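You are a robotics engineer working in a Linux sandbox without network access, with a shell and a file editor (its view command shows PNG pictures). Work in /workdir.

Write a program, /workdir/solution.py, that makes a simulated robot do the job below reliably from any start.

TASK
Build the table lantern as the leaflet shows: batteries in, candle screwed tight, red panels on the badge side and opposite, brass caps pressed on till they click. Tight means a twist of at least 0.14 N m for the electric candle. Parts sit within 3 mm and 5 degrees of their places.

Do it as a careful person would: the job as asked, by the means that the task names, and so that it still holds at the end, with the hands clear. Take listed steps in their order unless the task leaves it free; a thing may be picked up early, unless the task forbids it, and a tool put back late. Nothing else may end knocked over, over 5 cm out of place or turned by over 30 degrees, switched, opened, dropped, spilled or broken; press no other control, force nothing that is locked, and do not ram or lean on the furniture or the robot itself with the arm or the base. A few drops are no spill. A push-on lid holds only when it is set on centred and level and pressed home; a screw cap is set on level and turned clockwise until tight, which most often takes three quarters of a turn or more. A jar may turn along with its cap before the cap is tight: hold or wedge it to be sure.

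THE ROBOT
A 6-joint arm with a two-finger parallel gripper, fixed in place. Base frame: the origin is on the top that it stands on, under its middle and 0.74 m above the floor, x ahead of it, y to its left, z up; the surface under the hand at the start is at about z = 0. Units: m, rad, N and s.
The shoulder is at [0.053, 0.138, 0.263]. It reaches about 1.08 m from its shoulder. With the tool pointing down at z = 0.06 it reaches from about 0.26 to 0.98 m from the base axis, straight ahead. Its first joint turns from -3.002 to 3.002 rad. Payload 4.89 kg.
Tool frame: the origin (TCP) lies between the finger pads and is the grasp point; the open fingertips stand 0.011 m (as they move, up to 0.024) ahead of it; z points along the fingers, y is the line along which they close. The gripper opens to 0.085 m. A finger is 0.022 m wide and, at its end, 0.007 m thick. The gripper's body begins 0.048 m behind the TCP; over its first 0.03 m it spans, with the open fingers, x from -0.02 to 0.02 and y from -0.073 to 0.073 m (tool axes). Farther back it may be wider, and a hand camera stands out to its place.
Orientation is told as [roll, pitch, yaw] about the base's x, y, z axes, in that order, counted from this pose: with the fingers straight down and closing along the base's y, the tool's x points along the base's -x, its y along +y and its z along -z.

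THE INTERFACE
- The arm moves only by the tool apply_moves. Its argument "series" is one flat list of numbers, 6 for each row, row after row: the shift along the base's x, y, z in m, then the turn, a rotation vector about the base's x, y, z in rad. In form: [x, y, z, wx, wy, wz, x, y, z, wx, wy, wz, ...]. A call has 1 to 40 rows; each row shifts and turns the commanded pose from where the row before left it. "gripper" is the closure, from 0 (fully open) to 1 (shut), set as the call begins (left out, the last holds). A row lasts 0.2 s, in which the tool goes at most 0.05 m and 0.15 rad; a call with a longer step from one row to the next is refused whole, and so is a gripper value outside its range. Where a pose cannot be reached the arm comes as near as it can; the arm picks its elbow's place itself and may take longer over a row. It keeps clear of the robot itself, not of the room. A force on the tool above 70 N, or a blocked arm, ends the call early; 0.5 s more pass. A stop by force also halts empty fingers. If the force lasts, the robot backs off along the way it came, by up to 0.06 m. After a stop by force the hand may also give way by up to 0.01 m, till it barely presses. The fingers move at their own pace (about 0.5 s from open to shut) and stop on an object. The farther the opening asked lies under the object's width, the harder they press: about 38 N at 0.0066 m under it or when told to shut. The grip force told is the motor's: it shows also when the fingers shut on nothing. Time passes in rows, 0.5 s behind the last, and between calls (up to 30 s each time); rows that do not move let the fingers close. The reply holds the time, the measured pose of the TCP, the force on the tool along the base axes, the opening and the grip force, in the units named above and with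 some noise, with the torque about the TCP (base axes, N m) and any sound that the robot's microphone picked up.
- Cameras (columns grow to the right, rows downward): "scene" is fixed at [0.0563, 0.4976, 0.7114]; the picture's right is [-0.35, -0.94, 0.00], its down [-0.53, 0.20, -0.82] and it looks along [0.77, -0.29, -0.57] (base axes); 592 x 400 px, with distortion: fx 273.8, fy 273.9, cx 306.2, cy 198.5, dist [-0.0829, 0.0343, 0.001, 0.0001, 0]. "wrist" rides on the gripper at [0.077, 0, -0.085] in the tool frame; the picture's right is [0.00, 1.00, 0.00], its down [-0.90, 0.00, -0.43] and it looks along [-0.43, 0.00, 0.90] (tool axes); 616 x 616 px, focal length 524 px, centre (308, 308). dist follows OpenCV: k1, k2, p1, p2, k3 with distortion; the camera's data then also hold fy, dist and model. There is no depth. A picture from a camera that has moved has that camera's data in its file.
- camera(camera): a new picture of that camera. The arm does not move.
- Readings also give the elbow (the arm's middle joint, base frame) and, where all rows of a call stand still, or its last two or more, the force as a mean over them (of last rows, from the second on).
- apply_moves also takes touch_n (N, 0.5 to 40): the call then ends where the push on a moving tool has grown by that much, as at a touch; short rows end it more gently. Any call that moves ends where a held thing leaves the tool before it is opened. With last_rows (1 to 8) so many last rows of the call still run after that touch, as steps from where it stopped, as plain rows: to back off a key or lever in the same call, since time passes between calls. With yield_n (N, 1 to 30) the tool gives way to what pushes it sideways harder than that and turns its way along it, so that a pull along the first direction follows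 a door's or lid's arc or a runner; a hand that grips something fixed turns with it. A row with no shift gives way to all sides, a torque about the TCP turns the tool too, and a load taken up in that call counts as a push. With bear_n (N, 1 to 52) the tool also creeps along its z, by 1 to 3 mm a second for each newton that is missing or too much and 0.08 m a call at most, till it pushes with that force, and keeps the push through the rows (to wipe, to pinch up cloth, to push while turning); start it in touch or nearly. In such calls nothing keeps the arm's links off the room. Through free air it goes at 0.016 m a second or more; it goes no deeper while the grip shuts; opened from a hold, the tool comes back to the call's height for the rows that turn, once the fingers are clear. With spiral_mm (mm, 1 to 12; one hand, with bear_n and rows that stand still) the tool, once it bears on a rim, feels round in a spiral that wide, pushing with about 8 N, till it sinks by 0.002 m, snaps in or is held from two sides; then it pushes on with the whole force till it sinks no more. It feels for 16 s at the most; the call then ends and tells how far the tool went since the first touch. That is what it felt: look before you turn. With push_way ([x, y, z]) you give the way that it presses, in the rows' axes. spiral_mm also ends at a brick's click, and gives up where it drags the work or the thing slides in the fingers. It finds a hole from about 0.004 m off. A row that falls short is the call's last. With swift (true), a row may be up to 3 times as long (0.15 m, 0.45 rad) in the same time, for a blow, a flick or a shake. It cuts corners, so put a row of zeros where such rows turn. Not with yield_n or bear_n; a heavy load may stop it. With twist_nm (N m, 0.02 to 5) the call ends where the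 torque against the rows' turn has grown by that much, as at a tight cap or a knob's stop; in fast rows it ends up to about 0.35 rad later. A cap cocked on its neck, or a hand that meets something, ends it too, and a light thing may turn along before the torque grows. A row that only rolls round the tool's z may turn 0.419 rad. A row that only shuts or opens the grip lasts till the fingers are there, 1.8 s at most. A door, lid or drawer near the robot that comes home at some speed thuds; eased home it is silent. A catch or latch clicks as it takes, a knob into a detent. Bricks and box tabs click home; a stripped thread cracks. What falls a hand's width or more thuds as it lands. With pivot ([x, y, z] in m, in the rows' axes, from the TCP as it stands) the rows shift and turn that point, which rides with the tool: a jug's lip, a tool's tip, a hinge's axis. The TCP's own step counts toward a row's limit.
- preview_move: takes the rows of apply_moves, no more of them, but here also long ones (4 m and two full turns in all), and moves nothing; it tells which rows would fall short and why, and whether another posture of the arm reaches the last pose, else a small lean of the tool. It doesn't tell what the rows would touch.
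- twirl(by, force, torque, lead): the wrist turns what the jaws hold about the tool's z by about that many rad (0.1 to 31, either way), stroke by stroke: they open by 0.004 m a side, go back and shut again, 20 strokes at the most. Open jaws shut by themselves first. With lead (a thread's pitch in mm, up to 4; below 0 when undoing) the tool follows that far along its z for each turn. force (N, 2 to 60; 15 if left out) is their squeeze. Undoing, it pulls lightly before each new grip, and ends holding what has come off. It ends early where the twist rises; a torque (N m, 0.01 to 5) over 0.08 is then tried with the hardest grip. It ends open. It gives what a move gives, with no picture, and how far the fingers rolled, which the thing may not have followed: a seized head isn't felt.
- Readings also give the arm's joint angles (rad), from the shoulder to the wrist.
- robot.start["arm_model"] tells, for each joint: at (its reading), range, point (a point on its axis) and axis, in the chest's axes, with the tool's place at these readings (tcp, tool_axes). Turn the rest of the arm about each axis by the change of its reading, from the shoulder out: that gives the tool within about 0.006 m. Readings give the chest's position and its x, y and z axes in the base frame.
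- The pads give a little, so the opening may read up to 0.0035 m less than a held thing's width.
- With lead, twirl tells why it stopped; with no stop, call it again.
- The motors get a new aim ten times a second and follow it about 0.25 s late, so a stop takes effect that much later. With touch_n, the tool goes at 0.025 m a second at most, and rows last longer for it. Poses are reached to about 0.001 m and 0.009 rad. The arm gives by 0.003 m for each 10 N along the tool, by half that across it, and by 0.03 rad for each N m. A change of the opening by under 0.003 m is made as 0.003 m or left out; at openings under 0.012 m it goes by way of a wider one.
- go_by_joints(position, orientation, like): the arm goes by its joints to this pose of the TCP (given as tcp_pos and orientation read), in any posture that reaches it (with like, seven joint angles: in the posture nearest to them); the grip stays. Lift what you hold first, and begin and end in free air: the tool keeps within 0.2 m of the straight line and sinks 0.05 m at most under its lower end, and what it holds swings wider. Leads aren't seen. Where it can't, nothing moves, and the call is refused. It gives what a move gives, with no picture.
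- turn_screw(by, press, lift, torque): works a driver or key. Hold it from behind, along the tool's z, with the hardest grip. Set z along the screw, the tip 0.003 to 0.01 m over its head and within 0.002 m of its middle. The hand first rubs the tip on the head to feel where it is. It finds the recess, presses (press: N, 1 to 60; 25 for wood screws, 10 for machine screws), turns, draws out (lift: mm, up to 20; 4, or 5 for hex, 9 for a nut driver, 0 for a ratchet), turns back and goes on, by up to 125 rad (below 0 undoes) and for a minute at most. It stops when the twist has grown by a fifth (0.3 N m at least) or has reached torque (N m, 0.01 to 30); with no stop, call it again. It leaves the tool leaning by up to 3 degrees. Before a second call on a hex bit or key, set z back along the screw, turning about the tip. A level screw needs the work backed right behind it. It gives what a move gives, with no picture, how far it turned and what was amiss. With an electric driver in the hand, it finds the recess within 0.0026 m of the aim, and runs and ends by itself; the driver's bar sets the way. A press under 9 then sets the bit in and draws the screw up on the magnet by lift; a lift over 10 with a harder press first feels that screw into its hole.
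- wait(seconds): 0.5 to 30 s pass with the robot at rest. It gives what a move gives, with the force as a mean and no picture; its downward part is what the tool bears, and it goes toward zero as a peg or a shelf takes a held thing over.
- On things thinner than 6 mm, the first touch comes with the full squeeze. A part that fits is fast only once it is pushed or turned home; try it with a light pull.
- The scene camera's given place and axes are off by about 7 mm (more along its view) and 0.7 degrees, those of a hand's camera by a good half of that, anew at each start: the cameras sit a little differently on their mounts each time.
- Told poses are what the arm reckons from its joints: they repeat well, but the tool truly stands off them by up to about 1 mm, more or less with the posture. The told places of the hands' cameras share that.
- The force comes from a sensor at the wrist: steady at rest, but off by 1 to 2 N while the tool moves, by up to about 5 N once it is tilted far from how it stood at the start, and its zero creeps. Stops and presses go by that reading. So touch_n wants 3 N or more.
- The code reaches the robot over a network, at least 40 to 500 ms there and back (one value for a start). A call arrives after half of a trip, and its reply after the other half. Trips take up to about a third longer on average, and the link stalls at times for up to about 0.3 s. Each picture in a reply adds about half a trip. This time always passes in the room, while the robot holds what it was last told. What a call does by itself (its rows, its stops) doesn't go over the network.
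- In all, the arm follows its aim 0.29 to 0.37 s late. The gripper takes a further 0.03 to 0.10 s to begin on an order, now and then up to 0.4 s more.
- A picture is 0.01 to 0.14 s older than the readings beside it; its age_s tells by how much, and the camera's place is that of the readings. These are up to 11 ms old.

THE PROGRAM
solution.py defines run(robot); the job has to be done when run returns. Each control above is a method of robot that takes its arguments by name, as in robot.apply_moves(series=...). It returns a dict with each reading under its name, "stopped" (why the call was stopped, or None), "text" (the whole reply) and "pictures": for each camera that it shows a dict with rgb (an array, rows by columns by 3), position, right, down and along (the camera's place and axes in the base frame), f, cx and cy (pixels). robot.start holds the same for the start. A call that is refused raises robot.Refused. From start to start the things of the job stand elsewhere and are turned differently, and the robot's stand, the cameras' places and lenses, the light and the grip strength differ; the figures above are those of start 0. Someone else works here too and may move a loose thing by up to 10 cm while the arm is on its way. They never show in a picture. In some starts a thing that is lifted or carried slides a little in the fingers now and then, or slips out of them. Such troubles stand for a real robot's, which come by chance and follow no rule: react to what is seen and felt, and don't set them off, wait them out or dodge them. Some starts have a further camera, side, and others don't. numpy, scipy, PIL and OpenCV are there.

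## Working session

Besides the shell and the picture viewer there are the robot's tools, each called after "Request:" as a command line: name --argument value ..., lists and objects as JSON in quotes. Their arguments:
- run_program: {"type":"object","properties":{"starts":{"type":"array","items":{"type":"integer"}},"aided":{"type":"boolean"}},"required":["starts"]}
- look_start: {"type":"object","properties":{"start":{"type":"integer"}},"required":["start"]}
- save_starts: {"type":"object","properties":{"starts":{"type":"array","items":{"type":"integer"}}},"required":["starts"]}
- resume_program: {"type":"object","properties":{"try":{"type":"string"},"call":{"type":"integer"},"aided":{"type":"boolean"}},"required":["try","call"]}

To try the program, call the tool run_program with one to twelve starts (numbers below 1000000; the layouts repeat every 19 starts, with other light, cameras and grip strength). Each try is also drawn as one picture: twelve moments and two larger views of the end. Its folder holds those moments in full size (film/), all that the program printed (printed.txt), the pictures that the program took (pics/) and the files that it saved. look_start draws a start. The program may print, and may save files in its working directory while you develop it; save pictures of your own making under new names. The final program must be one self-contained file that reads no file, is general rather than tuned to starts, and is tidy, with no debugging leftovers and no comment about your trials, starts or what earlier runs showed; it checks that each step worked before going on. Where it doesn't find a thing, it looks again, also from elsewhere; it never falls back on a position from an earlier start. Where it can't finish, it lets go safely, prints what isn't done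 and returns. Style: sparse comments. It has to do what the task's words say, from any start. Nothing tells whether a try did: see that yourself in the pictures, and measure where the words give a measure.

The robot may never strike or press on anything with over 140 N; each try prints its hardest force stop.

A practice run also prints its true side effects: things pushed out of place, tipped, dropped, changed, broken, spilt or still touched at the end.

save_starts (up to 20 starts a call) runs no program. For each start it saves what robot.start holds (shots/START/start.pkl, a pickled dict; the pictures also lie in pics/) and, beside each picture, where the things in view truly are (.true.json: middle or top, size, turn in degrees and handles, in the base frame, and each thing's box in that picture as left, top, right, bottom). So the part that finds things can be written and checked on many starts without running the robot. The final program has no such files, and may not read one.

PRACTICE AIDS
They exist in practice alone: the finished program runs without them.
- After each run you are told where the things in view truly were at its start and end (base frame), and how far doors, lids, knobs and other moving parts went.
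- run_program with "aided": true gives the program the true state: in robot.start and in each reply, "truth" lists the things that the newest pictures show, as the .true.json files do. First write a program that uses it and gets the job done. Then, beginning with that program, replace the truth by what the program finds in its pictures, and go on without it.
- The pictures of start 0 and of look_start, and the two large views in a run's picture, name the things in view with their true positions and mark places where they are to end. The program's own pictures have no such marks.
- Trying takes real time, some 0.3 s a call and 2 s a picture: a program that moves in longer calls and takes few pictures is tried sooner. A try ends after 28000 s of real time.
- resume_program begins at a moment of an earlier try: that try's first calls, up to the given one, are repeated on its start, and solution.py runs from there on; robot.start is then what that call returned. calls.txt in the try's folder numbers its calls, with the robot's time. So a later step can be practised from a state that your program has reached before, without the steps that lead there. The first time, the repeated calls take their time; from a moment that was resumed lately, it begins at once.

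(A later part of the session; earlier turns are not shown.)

```bash
cd /workdir && cat src/c_vision.py src/d_scene.py
```

```text
# ---------------------------------------------------------------- vision

class Lens:
    """How the wrist camera truly sits, relative to its told place, and its colour cast."""

    def __init__(self):
        self.error = np.eye(4)
        self.cast = np.zeros(3, np.float32)


def told_pose(picture):
    u, _, v = np.linalg.svd(np.c_[picture["right"], picture["down"], picture["along"]])
    return pose(picture["position"], u @ v)


def gradients(image):
    return [cv2.Sobel(image, cv2.CV_32F, *order, scale=1 / 8) for order in ((1, 0), (0, 1))]


def edge_field(image, blur, floor):
    """Edge directions as doubled angles, with a length near 1 on any clear edge."""
    gx, gy = gradients(cv2.GaussianBlur(np.log(image + np.float32(15)), (0, 0), blur))
    xx, yy, xy = (gx * gx).sum(2), (gy * gy).sum(2), (gx * gy).sum(2)
    return np.dstack([xx - yy, 2 * xy]) / (xx + yy + floor ** 2)[..., None]


def sample(image, pixels):
    grid = np.asarray(pixels, np.float32)
    flat = grid.reshape(grid.shape[0], -1, 2)
    found = cv2.remap(image, flat, None, cv2.INTER_LINEAR, borderMode=cv2.BORDER_REPLICATE)
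    return found.reshape(grid.shape[:-1] + image.shape[2:])


class View:
    def __init__(self, picture, lens, tool, width, load=()):
        self.rgb = np.ascontiguousarray(picture["rgb"], np.uint8)
        self.told, self.lens, self.tool, self.load = told_pose(picture), lens, tool, load
        self.hand = hand_shape(round(width / MM))
        self.focal = picture["f"]
        self.middle = np.array([picture["cx"], picture["cy"]]) - 0.5
        self.size = np.array(self.rgb.shape[1::-1])

    @property
    def pose(self):
        return self.told @ self.lens.error

    def smooth(self):
        return cv2.GaussianBlur(self.rgb.astype(np.float32), (0, 0), 0.7)

    def slopes(self):
        return gradients(self.smooth)

    def field(self):
        return edge_field(self.rgb, 1.5, 0.04)

    def logs(self):
        return np.log(cv2.GaussianBlur(self.smooth, (0, 0), 0.8) + 6)

    @property
    def tints(self):
        """Log colours with the table's own colour taken out."""
        return self.logs - self.lens.cast

    def project(self, points):
        local = carry(inverse(self.pose), points)
        return local[..., :2] / np.maximum(local[..., 2:], 1e-3) * self.focal + self.middle

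    def hit(self, pixel, z):
        T = self.pose
        ray = T[:3, :3] @ np.r_[(pixel - self.middle) / self.focal, 1]
        return T[:3, 3] + ray * (z - T[2, 3]) / min(ray[2], -1e-3)

    def sees(self, points, things=()):
        eye, pixels = self.pose[:3, 3], self.project(points)
        seen = np.all((pixels > 3) & (pixels < self.size - 4), axis=1)
        if seen.any():
            back, rest = inverse(self.tool), points[seen]
            behind_hand = self.hand.hides(carry(back, eye), carry(back, rest), 0.0012)
            seen[seen] = ~behind_hand & ~covered(eye, rest, [*things, *self.load])
        return seen

    def without_load(self):
        bare = copy.copy(self)
        bare.load = ()
        return bare


def covered(eye, points, things):
    hidden = np.zeros(len(points), bool)
    middle = points.mean(0)
    sight, spread = middle - eye, np.linalg.norm(points - middle, axis=1).max()
    for thing in things:
        off = thing.centre - eye
        if np.linalg.norm(off - sight * np.clip(off @ sight / (sight @ sight), 0, 1)) < spread + thing.shape.radius:
            back = inverse(thing.pose)
            hidden |= thing.shape.hides(carry(back, eye), carry(back, points), 0.001)
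    return hidden


def visible_edges(shape, T, view, things):
    """Edge points in the room, their pixels and their normals in the picture."""
    eye = carry(inverse(T), view.pose[:3, 3])
    points, tangents, facing = shape.outline(eye)
    keep = facing & ~shape.hides(eye, points, -0.0003)
    points, tangents = carry(T, points[keep]), tangents[keep] @ T[:3, :3].T
    keep = view.sees(points, things)
    points, tangents = points[keep], tangents[keep]
    pixels = view.project(points)
    along = unit(view.project(points + 1e-4 * tangents) - pixels)
    return points, pixels, along[:, ::-1] * (1, -1)


def likeness(shape, T, views, things, shifts):
    """A quick, tolerant measure of how well the pictures show the shape at each shift."""
    total, count = np.zeros(len(shifts)), 10
    for view in views:
        points, _, n = visible_edges(shape, T, view, things)
        if len(points):
            field = sample(view.field, view.project(points + shifts[:, None]))
            total += np.sum(field * np.c_[n[:, 0] ** 2 - n[:, 1] ** 2, 2 * n[:, 0] * n[:, 1]], axis=(1, 2))
            count += len(points)
    return total / count


def likeliest(shape, poses, views, things, span=0.0, step=0.002, axes=(EX, EY)):
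    """The poses, each shifted to suit the pictures, the best first."""
    marks = np.arange(-round(span / step), round(span / step) + 1) * step
    shifts = np.array(list(itertools.product(marks, repeat=len(axes)))) @ np.array(axes)
    scores = [likeness(shape, T, views, things, shifts) for T in poses]
    return [shifted(poses[k], shifts[scores[k].argmax()]) for k in np.argsort([-s.max() for s in scores])]


def tint_at(points, views, things):
    """The tints of all these points, from every view that shows them."""
    return np.concatenate([sample(v.tints, v.project(points))[v.sees(points, things)] for v in views])


def nearby_edges(view, pixels, normals, reach):
    """Offsets and weights of the picture's edges along each normal."""
    steps = np.arange(-reach - 1, reach + 2)
    line = pixels[:, None] + normals[:, None] * steps[:, None]
    gx, gy = (sample(g, line) for g in view.slopes)
    nx, ny = normals[:, 0, None, None], normals[:, 1, None, None]
    across, along = np.linalg.norm(gx * nx + gy * ny, axis=2), np.linalg.norm(gx * ny - gy * nx, axis=2)
    a, b, c = across[:, :-2], across[:, 1:-1], across[:, 2:]
    contrast = b / (sample(view.smooth, line)[:, 1:-1].mean(2) + 30)
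    peak = (b >= a) & (b > c) & (b > 1.6 * along[:, 1:-1]) & (contrast > 0.025)
    offsets = steps[1:-1] + np.where(peak, 0.5 * (a - c) / np.minimum(a - 2 * b + c, -1e-6), 0)
    return offsets, peak * contrast ** 2 / (contrast ** 2 + 0.06 ** 2)


class Fit:
    def __init__(self, place, score, count):
        self.pose, self.score, self.count = place, score, count


def fit(shape, T, views, spread, things=(), pivot=None, reach=0.004, lens=None):
    """Moves the shape until its edges lie on the pictures' edges.

    spread is the expected error along and about the axes of the pivot pose.
    With a lens, the camera's mounting error is solved for as well.
    """
    if pivot is None:
        pivot = pose(carry(T, np.mean(shape.bounds, axis=0)))
    spread = np.r_[spread, [0.005] * 3 + [0.01] * 3] if lens else np.array(spread, float)
    moved = np.zeros(len(spread))
    for share in (1, 0.6, 0.35, 0.2, 0, 0):
        rows, offsets, weights, scales = [], [], [], []
        for view in views:
            points, pixels, normals = visible_edges(shape, T, view, things)
            if not len(points):
                continue
            C = view.pose
            local = carry(inverse(C), points)
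            pull = np.c_[normals, -np.sum(normals * local[:, :2], axis=1) / local[:, 2]] * view.focal / local[:, 2:]
            pull = pull @ C[:3, :3].T
            frames = [(pivot, 1), (C, -1)] if lens else [(pivot, 1)]
            rows.append(np.hstack([s * np.c_[pull @ F[:3, :3], np.cross(points - F[:3, 3], pull) @ F[:3, :3]]
                                   for F, s in frames]) * spread)
            span = int(np.clip(share * reach * view.focal / np.median(local[:, 2]), 2, 30))
            for found, store in zip(nearby_edges(view, pixels, normals, span), (offsets, weights)):
                store.append(np.pad(found, ((0, 0), (0, 61 - found.shape[1]))))
            scales.append(np.full(len(points), span))
        if sum(map(len, rows)) < 8:
            return Fit(T, 0.0, 0)
        J, offsets, weights, scales = map(np.concatenate, (rows, offsets, weights, scales))
        best = np.argsort(-weights, axis=1)[:, :5]
        offsets, weights = (np.take_along_axis(a, best, 1) for a in (offsets, weights))
        step, index = np.zeros(len(spread)), np.arange(len(J))
        for narrowing in (0.7, 0.6, 0.5, 0.4, 0.35, 0.35):
            width = scales * narrowing
            belief = weights * np.exp(-0.5 * ((offsets - (J @ step)[:, None]) / width[:, None]) ** 2)
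            chosen = belief.argmax(1)
            w = belief[index, chosen] / (1 + width)
            step = np.linalg.solve((J.T * w) @ J + np.eye(len(step)), (J.T * w) @ offsets[index, chosen] - moved)
        moved += step
        step = step * spread
        after = pivot @ pose(step[:3], rot(step[3:6]))
        T, pivot = after @ inverse(pivot) @ T, after
        if lens:
            lens.error = lens.error @ pose(step[6:9], rot(step[9:]))
    return Fit(T, float(np.mean(np.max(weights * np.exp(-0.5 * (offsets / 1.1) ** 2), axis=1))), len(J))


ON_TABLE = (0.01, 0.01, 0, 0, 0, 0.2)


class Plan:
    """The edges of several views, laid onto level planes."""
    CELL = 0.002

    def __init__(self, views, low, high):
        self.views, self.low = views, np.array(low)
        self.size = [fft.next_fast_len(int(n), True) for n in (np.array(high) - low)[::-1] / self.CELL]
        self.layers = {}

    def layer(self, z):
        key = round(z / MM)
        if key not in self.layers:
            total, count = 0, 0.5
            for view in self.views:
                C = inverse(view.pose)
                K = np.array([[view.focal, 0, view.middle[0]], [0, view.focal, view.middle[1]], [0, 0, 1]])
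                H = K @ np.c_[C[:3, :2] * self.CELL, carry(C, (*self.low, z))]
                flat = cv2.warpPerspective(view.smooth, H, self.size[::-1], borderMode=cv2.BORDER_REPLICATE,
                                           flags=cv2.INTER_LINEAR | cv2.WARP_INVERSE_MAP)
                y, x = np.mgrid[2:self.size[0]:4, 2:self.size[1]:4]
                spots = np.c_[self.low + np.c_[x.ravel(), y.ravel()] * self.CELL, np.full(x.size, z)]
                seen = cv2.erode(view.sees(spots).reshape(x.shape).astype(np.float32), None)
                seen = cv2.resize(seen, self.size[::-1])[..., None]
                total, count = total + seen * edge_field(flat, 0.9, 0.06), count + seen
            self.layers[key] = fft.rfft2(total / count, axes=(0, 1))
        return self.layers[key]

    def matches(self, shape, rest, turn, count):
        """The likeliest places of a shape that rests in this way, turned by up to that much."""
        eye = carry(inverse(rest), 9 * EZ)
        points, tangents, facing = shape.outline(eye)
        facing &= ~shape.hides(eye, points, -0.0003)
        points, tangents = carry(rest, points), tangents @ rest[:3, :3].T
        keep = facing & (np.abs(tangents[:, 2]) < 0.1)
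        points, angles = points[keep], np.arctan2(tangents[keep, 1], tangents[keep, 0]) + PI / 2
        heights = np.round(points[:, 2], 3)
        levels = [z for z in np.unique(heights) if np.mean(heights == z) > 0.12]
        best, best_yaw = np.full(self.size, -9.0), np.zeros(self.size)
        for yaw in np.arange(0, turn, max(0.005 / shape.radius, 0.035)):
            cells = np.round(points @ rot(EZ * yaw).T / self.CELL).astype(int)
            votes = np.c_[np.cos(2 * (angles + yaw)), np.sin(2 * (angles + yaw))]
            spectrum = 0
            for z in levels:
                pattern, at = np.zeros((*self.size, 2), np.float32), heights == z
                np.add.at(pattern, (-cells[at, 1] % self.size[0], -cells[at, 0] % self.size[1]), votes[at])
                product = fft.rfft2(pattern, axes=(0, 1)) * self.layer(z)
                spectrum = spectrum + product[..., 0] + product[..., 1]
            score = fft.irfft2(spectrum, self.size) / len(points)
            best_yaw[score > best] = yaw
            best = np.maximum(best, score)
        found = []
        for _ in range(count):
            y, x = np.unravel_index(best.argmax(), best.shape)
            found.append(level(*(self.low + np.array([x, y]) * self.CELL), 0, best_yaw[y, x]) @ rest)
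            cv2.circle(best, (int(x), int(y)), int(0.25 * shape.radius / self.CELL), -9.0, -1)
        return found


# ---------------------------------------------------------------- finding things

# kind of rack: what it holds and how high that stands off the table
RACKS = {"post rack": ("post", 0.005), "panel rack": ("panel", 0.004), "strip rack": ("strip", 0.004)}
RACK_SLOTS = (np.arange(4) - 1.5) * 0.055
RACK_LEAN = {"panel": 0.14, "strip": 0.24}


def brassy(t):
    return t[..., 1] - t[..., 2] > 0.75


def green(t):
    return (t[..., 1] - t[..., 0] > 0.16) & (t[..., 1] - t[..., 2] > 0.03)


def creamy(t):
    return (t[..., 1] > 0.35) & (t[..., 0] - t[..., 2] > 0.08) & (t[..., 0] - t[..., 2] < 0.6)


def lying(axis, angle, height):
    return pose((0, 0, height * MM), rot(axis * angle))


# the ways in which a thing can rest on the table
RESTS = {
    "base": [pose()], "frame": [pose()], "holder": [pose()], "leaflet": [pose()],
    "battery": [pose(), lying(EY, PI / 2, 7.1)],
    "candle": [pose(), lying(EY, PI / 2, 24)],
    "cap": [pose(), lying(EY, PI / 2, 9)],
    "post": [lying(EY, PI / 2, 9)],
    "strip": [lying(EX, PI / 2, 2.6)],
    "panel": [lying(EX, PI / 2, 2.6)],
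}
# the colour that gives a round thing away, and how far up its axis it lies
CUES = {"battery": [(green, 0.017)], "cap": [(brassy, 0.009)], "candle": [(brassy, 0.08), (creamy, 0.035)]}


class Scene:
    def __init__(self, things=(), z=0.0):
        self.things, self.z = list(things), z

    def all(self, kind):
        return [t for t in self.things if t.kind == kind]

    def but(self, *left_out):
        return [t for t in self.things if t not in left_out]

    def find_base(self, plan):
        shape, fits = SHAPES["base"], []
        for z in np.arange(-0.04, 0.061, 0.02):
            for T in plan.matches(shape, level(0, 0, z), PI / 2, 2):
                fits += [fit(shape, T @ turned(EZ, a), plan.views, (0.01, 0.01, 0.01, 0, 0, 0.1), reach=0.008)
                         for a in (0, PI / 2)]
        best = max(fits, key=lambda f: f.score * (f.count > 150))
        return Thing("base", best.pose) if best.score > 0.5 else None

    def find_rack(self, kind, plan):
        """Adds the rack and the four parts in it."""
        shape, (part, foot) = SHAPES[kind], RACKS[kind]
        pattern = slab(*(shape.bounds[1] - shape.bounds[0]) / MM, 5, False)
        top = (foot + SHAPES[part].bounds[1][2]) / MM
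        for x in RACK_SLOTS / MM:
            if part == "post":
                pattern.patch((x, 0, top - 23), 9 * EX, 9 * EY)
            for off in {"post": (), "panel": (-5, 5), "strip": (-2, 2)}[part]:
                pattern.line((x + off, -53, top), (x + off, 53, top), EZ)
        best, choice = 0.0, None
        for T in plan.matches(pattern, level(0, 0, self.z), PI, 6):
            views = showing(plan.views, T[:3, 3], shape.radius)
            found = fit(shape, T, views, ON_TABLE, self.things + rack_load(kind, T), reach=0.008)
            rack, load = Thing(kind, found.pose), rack_load(kind, found.pose)
            fits = [fit_racked(t, views, self.things + [rack] + [o for o in load if o is not t]) for t in load]
            score = min(found.score, np.mean([f.score for f in fits]))
            if score > best and self.room_for(rack):
                best, choice = score, (rack, load, fits)
        if best > 0.33:
            rack, load, fits = choice
            for thing, found in zip(load, fits):
                thing.pose = found.pose
            self.things += [rack] + load

    def empty_slots(self, kind):
        """Parts of this kind as they would stand in the free slots of their rack."""
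        return [part for rack in self.all(kind + " rack") for part in rack_load(rack.kind, rack.pose)
                if all(apart(part.pose, t.pose)[0] > 0.01 for t in self.all(kind))]

    def room_for(self, thing):
        points = np.r_[carry(thing.pose, thing.shape.cloud), [thing.centre]]
        return all(o.shape.distance(carry(inverse(o.pose), points)).min() + o.shape.berth > -0.004
                   and np.linalg.norm(o.centre - thing.centre) > 0.01 for o in self.but(thing))

    def find_flat(self, kind, plan):
        """Places where the pictures show a flat-sided thing of this kind, the best first."""
        shape, fits = SHAPES[kind], []
        for rest in RESTS[kind]:
            turn = 2 * PI if kind in ("leaflet", "post") else PI
            for T in plan.matches(shape, level(0, 0, self.z) @ rest, turn, 12 if kind == "leaflet" else 5):
                views = showing(plan.views, T[:3, 3], shape.radius)
                found = fit(shape, T, views, ON_TABLE, self.things, reach=0.02 if kind == "leaflet" else 0.005)
                if found.count > 40 and (kind != "leaflet" or is_paper(found.pose, views)):
                    fits.append(found)
        return sorted(fits, key=lambda f: -f.score)

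    def find_round(self, kind, views):
        """Places where the pictures show a round thing of this kind, the best first."""
        shape, fits, tried = SHAPES[kind], [], []
        for (cue, along), view in itertools.product(CUES[kind], views):
            _, _, stats, middles = cv2.connectedComponentsWithStats(cue(view.tints).astype(np.uint8))
            for area, pixel in zip(stats[1:, cv2.CC_STAT_AREA], middles[1:]):
                for rest in RESTS[kind] if area > 12 else ():
                    anchor = carry(rest, along * EZ)
                    spot = view.hit(pixel, self.z + anchor[2])
                    size = np.sqrt(area) * np.linalg.norm(spot - view.pose[:3, 3]) / view.focal
                    if not (0.035 < size < 0.075 if cue is creamy else 0.004 < size < 0.03):
                        continue
                    if spot[0] < 0.1 or np.hypot(*spot[:2]) > 1.1 or not view.sees(spot[None], self.things)[0]:
                        continue
                    if any(r is rest and np.linalg.norm(spot - s) < 0.005 for r, s in tried):
                        continue
                    tried.append((rest, spot))
                    near = showing(views, spot, 0)[:4]
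                    yaws = [0] if rest[2, 2] > 0.9 else np.arange(0, 2 * PI, min(PI / 8, 0.012 / shape.radius))
                    poses = [level(*spot, yaw) @ pose(-anchor) @ rest for yaw in yaws]
                    for T in likeliest(shape, poses, near, self.things, 0.006, 0.0015)[:3]:
                        fits.append(fit(shape, T, near, ON_TABLE, self.things, reach=0.1 * shape.radius))
        return sorted((f for f in fits if f.count > 25), key=lambda f: -f.score)

    def add_found(self, kind, fits, wanted):
        added = []
        for found in fits:
            thing = Thing(kind, found.pose)
            if found.score > (0.25 if kind == "leaflet" else 0.5) and len(self.all(kind)) < wanted and self.room_for(thing):
                self.things.append(thing)
                added.append(thing)
        return added


def rack_load(kind, T):
    part, foot = RACKS[kind]
    return [Thing(part, T @ level(x, 0, foot, PI / 2)) for x in RACK_SLOTS]


def fit_racked(thing, views, others):
    """How a part stands in the slot in whose middle it was put."""
    if thing.kind == "post":
        T = max((thing.pose @ turned(EZ, k * PI / 2) for k in range(4)), key=lambda T: groove_evidence(T, views, others))
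        return fit(thing.shape, T, views, (0.001, 0.001, 0.0005, 0.008, 0.008, 0.02), others, T, 0.003)
    poses = [thing.pose @ turned(EX, a) for a in np.linspace(-1, 1, 25) * RACK_LEAN[thing.kind]]
    T = likeliest(thing.shape, poses, views, others, 0.001, 0.001)[0]
    return fit(thing.shape, T, views, (0.002, 0.001, 0.0005, 0.02, 0.002, 0.01), others, T, 0.002)


def showing(views, point, radius):
    """The views that have this ball in their field, the nearest first."""
    def depth(view):
        return np.linalg.norm(point - view.pose[:3, 3])

    def inside(view):
        if not radius:
            return view.sees(point[None])[0]
        return np.all(np.abs(view.project(point) - view.middle) < view.size / 2 + radius * view.focal / depth(view))
    return sorted(filter(inside, views), key=depth)


def is_paper(T, views):
    across, up = np.meshgrid(np.linspace(-0.2, 0.2, 12), np.linspace(0.03, 0.97, 8))
    t = tint_at(carry(T, np.c_[across.ravel(), 0.149 * up.ravel(), 0.005 + 0.259 * up.ravel()]), views, ())
    return len(t) > 30 and np.mean((t[:, 1] > -0.25) & (t[:, 0] - t[:, 2] > 0.12)) > 0.6


def redness(panel, views, things):
    """The share of a panel's print that looks red less the share that looks blue, or 0 if too little shows."""
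    x, z = (grid.ravel() for grid in np.meshgrid(np.linspace(-0.04, 0.04, 9), np.linspace(0.02, 0.095, 9)))
    tints = [np.zeros((0, 3))]
    for view in views:
        facing = unit(carry(inverse(panel.pose), view.pose[:3, 3]))[1]
        if abs(facing) > 0.2:
            tints.append(tint_at(carry(panel.pose, np.c_[x, 0 * x + 0.004 * np.sign(facing), z]), [view], things))
    t = np.concatenate(tints)
    return np.mean(t[:, 0] - t[:, 1] > 0.7) - np.mean(t[:, 0] - t[:, 2] < -0.1) if len(t) > 25 else 0.0


def facing_badge(T, views, things):
    """The base's pose, turned by quarters so that its red badge lies toward -y, or None if no badge shows."""
    badge = np.c_[np.linspace(-0.012, 0.012, 9), np.full(9, -0.0772), np.full(9, 0.029)]

    def glow(P):
        t = tint_at(carry(P, badge), views, [*things, Thing("base", P)])
        return np.percentile(2 * t[:, 0] - 1.5 * t[:, 1], 75) if len(t) else -np.inf
    best = max((T @ turned(EZ, k * PI / 2) for k in range(4)), key=glow)
    return best if glow(best) > 0.6 else None


def groove_evidence(T, views, things):
    """Positive where a post's dark grooves show on the faces that this pose gives them."""
    total = 0.0
    heights = np.linspace(0.04, 0.165, 16)[:, None] * EZ
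    for view, (face, sign) in itertools.product(views, ((EX, 1), (EY, 1), (-EX, -1), (-EY, -1))):
        if unit(carry(inverse(T), view.pose[:3, 3]) - 0.12 * EZ) @ face < 0.2:
            continue
        lanes = [carry(T, heights + 0.009 * face + off * np.cross(EZ, face)) for off in (-0.006, 0, 0.006)]
        seen = view.sees(lanes[0], things) & view.sees(lanes[2], things)
        if seen.sum() > 3:
            left, middle, right = (sample(view.logs, view.project(lane[seen]))[:, 0] for lane in lanes)
            total += sign * seen.mean() * (np.clip(np.median(np.minimum(left, right) - middle), 0, 0.5) - 0.2)
    return total
```

```bash
cd /workdir && cat src/e_arm.py src/f_worker.py
```

```text
# ---------------------------------------------------------------- the arm

SHOULDER = np.array([0.06, 0.0, 0.263])
UPPER_ARM, FOREARM, WRIST, SIDESTEP, HAND = 0.425, 0.392, 0.1, 0.134, 0.242
JOINT_LOW = np.array([-2.4, -1.0, 0.22, -1.0, 0.3, -2.98])
JOINT_HIGH = np.array([2.0, 1.8, 2.72, 4.6, 2.84, 2.98])
OPEN = 0.085


class Trouble(Exception):
    """A step did not go as planned."""


def joints_for(T):
    """The joint angles for a tool pose with the elbow up, or None."""
    z = T[:3, 2]
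    hub = T[:3, 3] - HAND * z - SHOULDER
    swing = heading(hub) - np.arcsin(min(SIDESTEP / np.hypot(hub[0], hub[1]), 1))
    ahead, left = np.array([np.cos(swing), np.sin(swing), 0]), np.array([-np.sin(swing), np.cos(swing), 0])
    pitch = np.arctan2(-z @ ahead, -z[2])
    link = np.cos(pitch) * ahead - np.sin(pitch) * EZ
    out, up = (hub - WRIST * link) @ ahead, (hub - WRIST * link)[2]
    cosine = (out ** 2 + up ** 2 - UPPER_ARM ** 2 - FOREARM ** 2) / (2 * UPPER_ARM * FOREARM)
    if abs(cosine) > 1:
        return None
    elbow = np.arccos(cosine)
    lift = np.arctan2(out, up) - np.arctan2(FOREARM * np.sin(elbow), UPPER_ARM + FOREARM * cosine)
    roll = np.arctan2(link @ T[:3, 1], -link @ T[:3, 0])
    q = np.array([swing, lift, elbow, lift + elbow - pitch, np.arccos(np.clip(z @ left, -1, 1)), roll])
    return q if np.all((JOINT_LOW < q) & (q < JOINT_HIGH)) else None


def skeleton(q):
    """The arm's left direction, its elbow, wrist and hub, and the tool pose."""
    ahead, left = np.array([np.cos(q[0]), np.sin(q[0]), 0]), np.array([-np.sin(q[0]), np.cos(q[0]), 0])
    pitch = q[1] + q[2] - q[3]
    elbow = SHOULDER + UPPER_ARM * (np.sin(q[1]) * ahead + np.cos(q[1]) * EZ)
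    wrist = elbow + FOREARM * (np.sin(q[1] + q[2]) * ahead + np.cos(q[1] + q[2]) * EZ)
    hub = wrist + SIDESTEP * left + WRIST * (np.cos(pitch) * ahead - np.sin(pitch) * EZ)
    axes = rot(EZ * q[0]) @ rot(EY * pitch) @ rot(EX * (PI / 2 - q[4])) @ DOWN @ rot(EZ * q[5])
    return left, elbow, wrist, hub, pose(hub + HAND * axes[:, 2], axes)


def tool_at(q):
    return skeleton(q)[-1]


def beads(a, b, radius, count):
    return np.c_[a + np.linspace(0, 1, count)[:, None] * (b - a), np.full(count, radius)]


def packed(low, high):
    """Balls that fill a box given in mm."""
    low, high = np.minimum(low, high) * MM, np.maximum(low, high) * MM
    r = min(high - low) / 2
    grid = [np.linspace(a + r, b - r, 1 + int(np.ceil((b - a - 2 * r) / (1.4 * r) - 0.01))) for a, b in zip(low, high)]
    return np.array([(*p, r) for p in itertools.product(*grid)] + [(*p, 0) for p in itertools.product(*zip(low, high))])


@functools.cache
def hand_balls(width):
    """The hand at an opening given in mm, as balls in the tool's frame."""
    tip, half = fingertip(width * MM) / MM, width / 2
    boxes = [((-20, -65 - width / 10, -85), (20, 65 + width / 10, -58)), ((-20, -40, -70), (20, 40, -48)),
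             ((-58, -18, -128), (-35, 18, -92)), ((40, -16, -135), (101, 16, -88))]
    for s in (-1, 1):
        boxes += [((-11, s * half, tip - 38), (11, s * (half + 7), tip)),
                  ((-12, s * (half + 3), tip - 45), (12, s * (half + 13), tip - 12)),
                  ((-17, s * (half + 2), tip - 60), (17, s * (half + 31), tip - 42)),
                  ((-19, s * half, -70), (19, s * (53 + 0.24 * width), tip - 58))]
    return np.concatenate([packed(*box) for box in boxes] + [beads(-0.11 * EZ, -0.15 * EZ, 0.042, 3)])


def body_balls(q, width, load):
    """The arm, the hand and the points that it carries, or None where the hand is too near the arm."""
    left, elbow, wrist, hub, T = skeleton(q)
    side, z = wrist + SIDESTEP * left, T[:3, 2]
    hand = np.concatenate([hand_balls(round(width / MM)), np.c_[load, np.zeros(len(load))]])
    hand = np.c_[carry(T, hand[:, :3]), hand[:, 3]]
    limbs = np.concatenate([beads(SHOULDER - 0.12 * EZ, SHOULDER, 0.08, 3),
                            beads(SHOULDER + 0.14 * left, elbow + 0.14 * left, 0.07, 13),
                            beads(elbow + 0.15 * left, elbow + 0.01 * left, 0.068, 5),
                            beads(elbow + 0.007 * left, wrist + 0.007 * left, 0.046, 17)])
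    if np.min(cdist(hand[:, :3], limbs[:, :3]) - hand[:, 3:] - limbs[:, 3]) < 0.011:
        return None
    return np.concatenate([hand, limbs, [(*wrist, 0.061), (*(SHOULDER + 0.14 * left), 0.08)],
                           beads(wrist - 0.02 * left, side, 0.047, 5),
                           beads(side + 0.2 * (side - hub), hub, 0.045, 4), beads(hub - 0.02 * z, hub + 0.07 * z, 0.045, 3)])


def joint_line(a, b):
    """Tool poses, a row apart, that take the joints straight from a to b."""
    steps = max(1, int(np.ceil(np.abs(b - a).max() / 0.14)))
    while True:
        poses = [tool_at(a + (b - a) * t) for t in np.linspace(0, 1, steps + 1)]
        most = np.max([np.divide(apart(*pair), (0.046, 0.14)) for pair in zip(poses, poses[1:])])
        if most <= 1:
            return poses[1:]
        steps = int(steps * most) + 1


def straight(A, B, stride=0.04):
    return between(A, B, max(1, int(np.ceil(np.max(np.divide(apart(A, B), (stride, min(0.14, 8 * stride))))))))


class Space:
    """Tells where the arm may go among some things, with a given opening and load."""

    def __init__(self, things, floor, width=OPEN, load=np.zeros((0, 3))):
        self.things = [(t.shape, inverse(t.pose), t.centre) for t in things]
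        self.floor, self.width, self.load = floor, width, load

    def gaps(self, postures):
        """The clearance at each posture, or -1 all through if any cannot be taken."""
        balls = []
        for q in postures:
            balls.append(None if q is None else body_balls(q, self.width, self.load))
            if balls[-1] is None:
                return np.full(len(postures), -1.0)
        centres, radii = np.array(balls)[..., :3], np.array(balls)[..., 3]
        heights = centres[..., 2] - radii - self.floor
        gaps = np.minimum(np.minimum(5 * heights, heights + 0.005), 0.04)
        for shape, back, middle in self.things:
            near = np.sum((centres - middle) ** 2, axis=-1) < (radii + shape.radius + 0.05) ** 2
            if near.any():
                gaps[near] = np.minimum(gaps[near], shape.distance(carry(back, centres[near])) - radii[near])
        return gaps.min(1)

    def gap(self, *poses):
        """The least clearance on straight lines through these tool poses."""
        way = list(poses[:1]) + [T for pair in zip(poses, poses[1:]) for T in straight(*pair, 0.015)]
        postures = [joints_for(T) for T in way]
        least = self.gaps(postures).min()
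        return -1.0 if least > -1 and np.abs(np.diff(postures, axis=0)).max(initial=0) > 0.5 else least

    def open_between(self, a, b, room, first=1.0, last=1.0):
        """Whether the joints can go straight with this much room, or less near a tight end."""
        length = np.abs(b - a) @ (0.8, 0.8, 0.55, 0.35, 0.35, 0.1)
        t = np.linspace(0, 1, int(length / 0.02) + 4)
        first, last = (0.6 * min(gap, 3 * gap - 0.001) for gap in (first, last))
        need = np.minimum(np.minimum(first + 8 * room * length * t, last + 8 * room * length * (1 - t)), room)
        return all(np.all(self.gaps(a + (b - a) * t[k::4, None]) > need[k::4]) for k in (2, 0, 1, 3))

    def route(self, A, B):
        """Postures that lead from one tool pose to the other, straight or up and over, or None."""
        a, b = joints_for(A), joints_for(B)
        if a is None or b is None:
            return None
        first, last = self.gaps([a, b])
        for room in (0.025, 0.012, 0.005):
            if self.open_between(a, b, room, first, last):
                return [a, b]
            leaving, coming = [], []
            for height, righted in itertools.product(self.floor + np.arange(0.16, 0.56, 0.065), (False, True)):
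                for T, q, gap, found, others in ((A, a, first, leaving, coming), (B, b, last, coming, leaving)):
                    via = raised(T, height, righted)
                    if via is None or any(np.abs(via - v).max() < 0.03 for v in found):
                        continue
                    if self.open_between(q, via, room, gap):
                        found.append(via)
                        for other in others[:-3:-1]:
                            if self.open_between(via, other, room):
                                return [a, via, other, b] if found is leaving else [a, other, via, b]
        return None

    def way_out(self, T):
        """Postures that wind from a hemmed-in pose up into open air, found by a random tree, or None."""
        chance, ways = np.random.default_rng(0), [(T, [joints_for(T)])]
        for _ in range(1500 if joints_for(T) is not None else 0):
            A, way = ways[min(int(chance.exponential(0.2 * len(ways))), len(ways) - 1)]
            gap = self.gaps(way[-1:])[0]
            if A[2, 3] > self.floor + 0.36 and gap > 0.025:
                return way
            B = pose(A[:3, 3] + 0.01 * (EZ - A[:3, 2]) + chance.normal(0, 0.015, 3), rot(chance.normal(0, 0.08, 3)) @ A[:3, :3])
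            q = joints_for(B)
            if q is not None and self.open_between(way[-1], q, 0.006, gap):
                direct = len(way) > 1 and self.open_between(way[-2], q, 0.006, self.gaps(way[-2:-1])[0])
                ways.append((B, (way[:-1] if direct else way) + [q]))
                ways.sort(key=lambda w: -w[0][2, 3])
        return None

    def winding_route(self, A, B):
        out, home = self.way_out(A), self.way_out(B)
        across = out and home and self.route(tool_at(out[-1]), tool_at(home[-1]))
        return across and out[:-1] + across + home[-2::-1]


def raised(T, height, righted):
    """A posture with the tool over this pose, drawn in or out as far as the reach needs."""
    axes = T[:3, :3]
    if righted:
        axes = rot(unit(np.cross(axes[:, 2], -EZ)) * np.arccos(np.clip(-axes[2, 2], -1, 1))) @ axes
    for scale in (1, 0.97, 0.94, 0.9, 0.85, 0.78, 1.15, 1.4):
        q = joints_for(pose((*T[:2, 3] * scale, max(height, T[2, 3])), axes))
        if q is not None:
            return q
    return None


class Arm:
    def __init__(self, robot):
        self.robot, self.reading = robot, robot.start
        self.aim, self.doubt = self.tool, np.full(6, 0.3)

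    @property
    def tool(self):
        return pose(self.reading["tcp_pos"], Rotation.from_euler("xyz", self.reading["orientation"]).as_matrix() @ DOWN)

    @property
    def width(self):
        return float(np.clip(self.reading["width"], 0, OPEN))

    @property
    def force(self):
        return np.array(self.reading["contact_force"])

    @property
    def twist(self):
        return self.reading["torque"][2]

    def follow(self, poses, **options):
        """Sends one row for each pose. Returns why the robot stopped, if it did."""
        for first in range(0, len(poses), 40):
            way = [self.aim] + poses[first:first + 40]
            rows = [(*(B[:3, 3] - A[:3, 3]), *rotvec(B[:3, :3] @ A[:3, :3].T)) for A, B in zip(way, way[1:])]
            self.reading = self.robot.apply_moves(series=[float(v) for row in rows for v in row], **options)
            self.aim, stopped, tool = way[-1], self.reading["stopped"], self.tool
            if stopped and "row's line" in stopped:
                passed = [T for pair in zip(way, way[1:]) for T in [pair[0]] + straight(*pair, 0.0002)]
                self.aim = min(passed, key=lambda T: np.hypot(*np.multiply(apart(T, tool), (1, 0.05))))
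                self.doubt += 50 * unit(np.multiply(rows[-1], (1, 1, 1, 0.05, 0.05, 0.05))) ** 2
            elif stopped or "bear_n" in options or "yield_n" in options:
                self.lose_track()
            if stopped:
                return stopped
        return None

    def through(self, *stations, **options):
        """Goes straight from station to station, each a pose and the stride to reach it with."""
        poses = [self.aim]
        for T, stride in stations:
            poses += straight(poses[-1], T, stride)
        return self.follow(poses[1:], **options)

    def line(self, T, stride=0.04, **options):
        return self.through((T, stride), **options)

    def shift(self, by, stride=0.04, **options):
        return self.line(shifted(self.aim, by), stride, **options)

    def fly(self, poses, **options):
        """A move through free air, at whose end the reckoned aim is checked against the reading."""
        stopped = self.follow(poses + poses[-1:], **options)
        if stopped:
            raise Trouble(stopped)
        tool, gain = self.tool, self.doubt / (self.doubt + 1)
        self.aim = pose(self.aim[:3, 3] + gain[:3] * (tool - self.aim)[:3, 3],
                        rot(gain[3:] * rotvec(tool[:3, :3] @ self.aim[:3, :3].T)) @ self.aim[:3, :3])
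        self.doubt = gain
        if apart(tool, self.aim)[0] > 0.003:
            self.lose_track()

    def lose_track(self):
        self.aim, self.doubt = self.tool, np.full(6, 50.0)

    def grip(self, width):
        self.follow([self.aim] * 2, gripper=float(np.clip(1 - width / OPEN, 0, 1)))


# ---------------------------------------------------------------- moving and looking

CAMERA, GAZE = np.array([0.077, 0.0, -0.085]), unit(np.array([-0.43, 0.0, 0.9]))
# rings of survey poses: distance from the arm's axis, pitch of the tool, bearings in degrees
SURVEY = ((0.40, 0.44, (-50, -17, 17, 50)), (0.60, 0.12, (45, 27, 9, -9, -27, -45)))
WORK_AREA = ((0.05, -0.85), (1.05, 0.75))


def bearing(point):
    return heading(point - SHOULDER)


class Worker:
    """The arm with its camera and what is known of the things around it."""

    def __init__(self, robot):
        self.arm, self.lens, self.scene = Arm(robot), Lens(), Scene()
        self.held, self.hold = None, None

    def space(self, *ignored):
        load = carry(self.hold, self.held.shape.cloud) if self.held else np.zeros((0, 3))
        return Space(self.scene.but(self.held, *ignored), self.scene.z, self.arm.width, load)

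    def go(self, T):
        space = self.space()
        route = space.route(self.arm.aim, T) or space.winding_route(self.arm.aim, T)
        if route is None:
            raise Trouble("no free way for the arm")
        legs = [joint_line(a, b) for a, b in zip(route, route[1:])]
        self.arm.fly([P for leg in legs for P in leg + leg[-1:]][:-1])

    def withdraw(self):
        posture = raised(self.arm.aim, 0.42, True)
        if posture is None:
            posture = raised(pose(self.arm.aim[:3, 3], rot(EZ * bearing(self.arm.aim[:3, 3])) @ DOWN), 0.42, True)
        self.go(tool_at(posture))

    def snap(self):
        picture = self.arm.robot.camera(camera="wrist")["pictures"]["wrist"]
        if self.held:
            self.held.pose = self.arm.tool @ self.hold
        return View(picture, self.lens, self.arm.tool, self.arm.width, [copy.copy(self.held)] if self.held else [])

    def look(self, points, distance, earlier=(), ignored=(), slant=0.0):
        """A view of the points from a free place, and from another side than the earlier views."""
        target, space, here = points.mean(0), self.space(), joints_for(self.arm.aim)
        others, options = self.scene.but(self.held, *ignored), []
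        for far, lean, yaw in itertools.product((1, 1.3, 1.7), (0, 0.3, 0.6), np.arange(12) * PI / 6):
            axes = rot(EZ * bearing(target)) @ rot(-EY * lean) @ rot(EZ * yaw) @ rot(-EY * slant) @ DOWN
            eye = target - far * distance * axes @ GAZE
            T = pose(eye - axes @ CAMERA, axes)
            q = joints_for(T)
            if q is not None:
                alike = max((unit(target - v.pose[:3, 3]) @ axes @ GAZE for v in earlier), default=0)
                travel = 0 if here is None else np.abs(q - here).max()
                hidden = covered(eye, points, others).mean()
                options.append((far + lean + 0.1 * travel + 4 * hidden + 8 * max(alike - 0.8, 0), T))
        for _, T in sorted(options, key=lambda o: o[0]):
            if space.gap(T) > 0.015 and space.route(self.arm.aim, T):
                self.go(T)
                return self.snap()
        raise Trouble("no place to look from")

    def survey(self, offset=0.0):
        """Views of the whole work area from above."""
        views = []
        self.withdraw()
        for radius, pitch, bearings in SURVEY:
            for angle in np.radians(bearings) + offset:
                spot = SHOULDER[:2] + radius * np.array([np.cos(angle), np.sin(angle)])
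                self.go(pose((*spot, 0.42), rot(EZ * angle) @ rot(EY * pitch) @ DOWN))
                views.append(self.snap())
        return views
```

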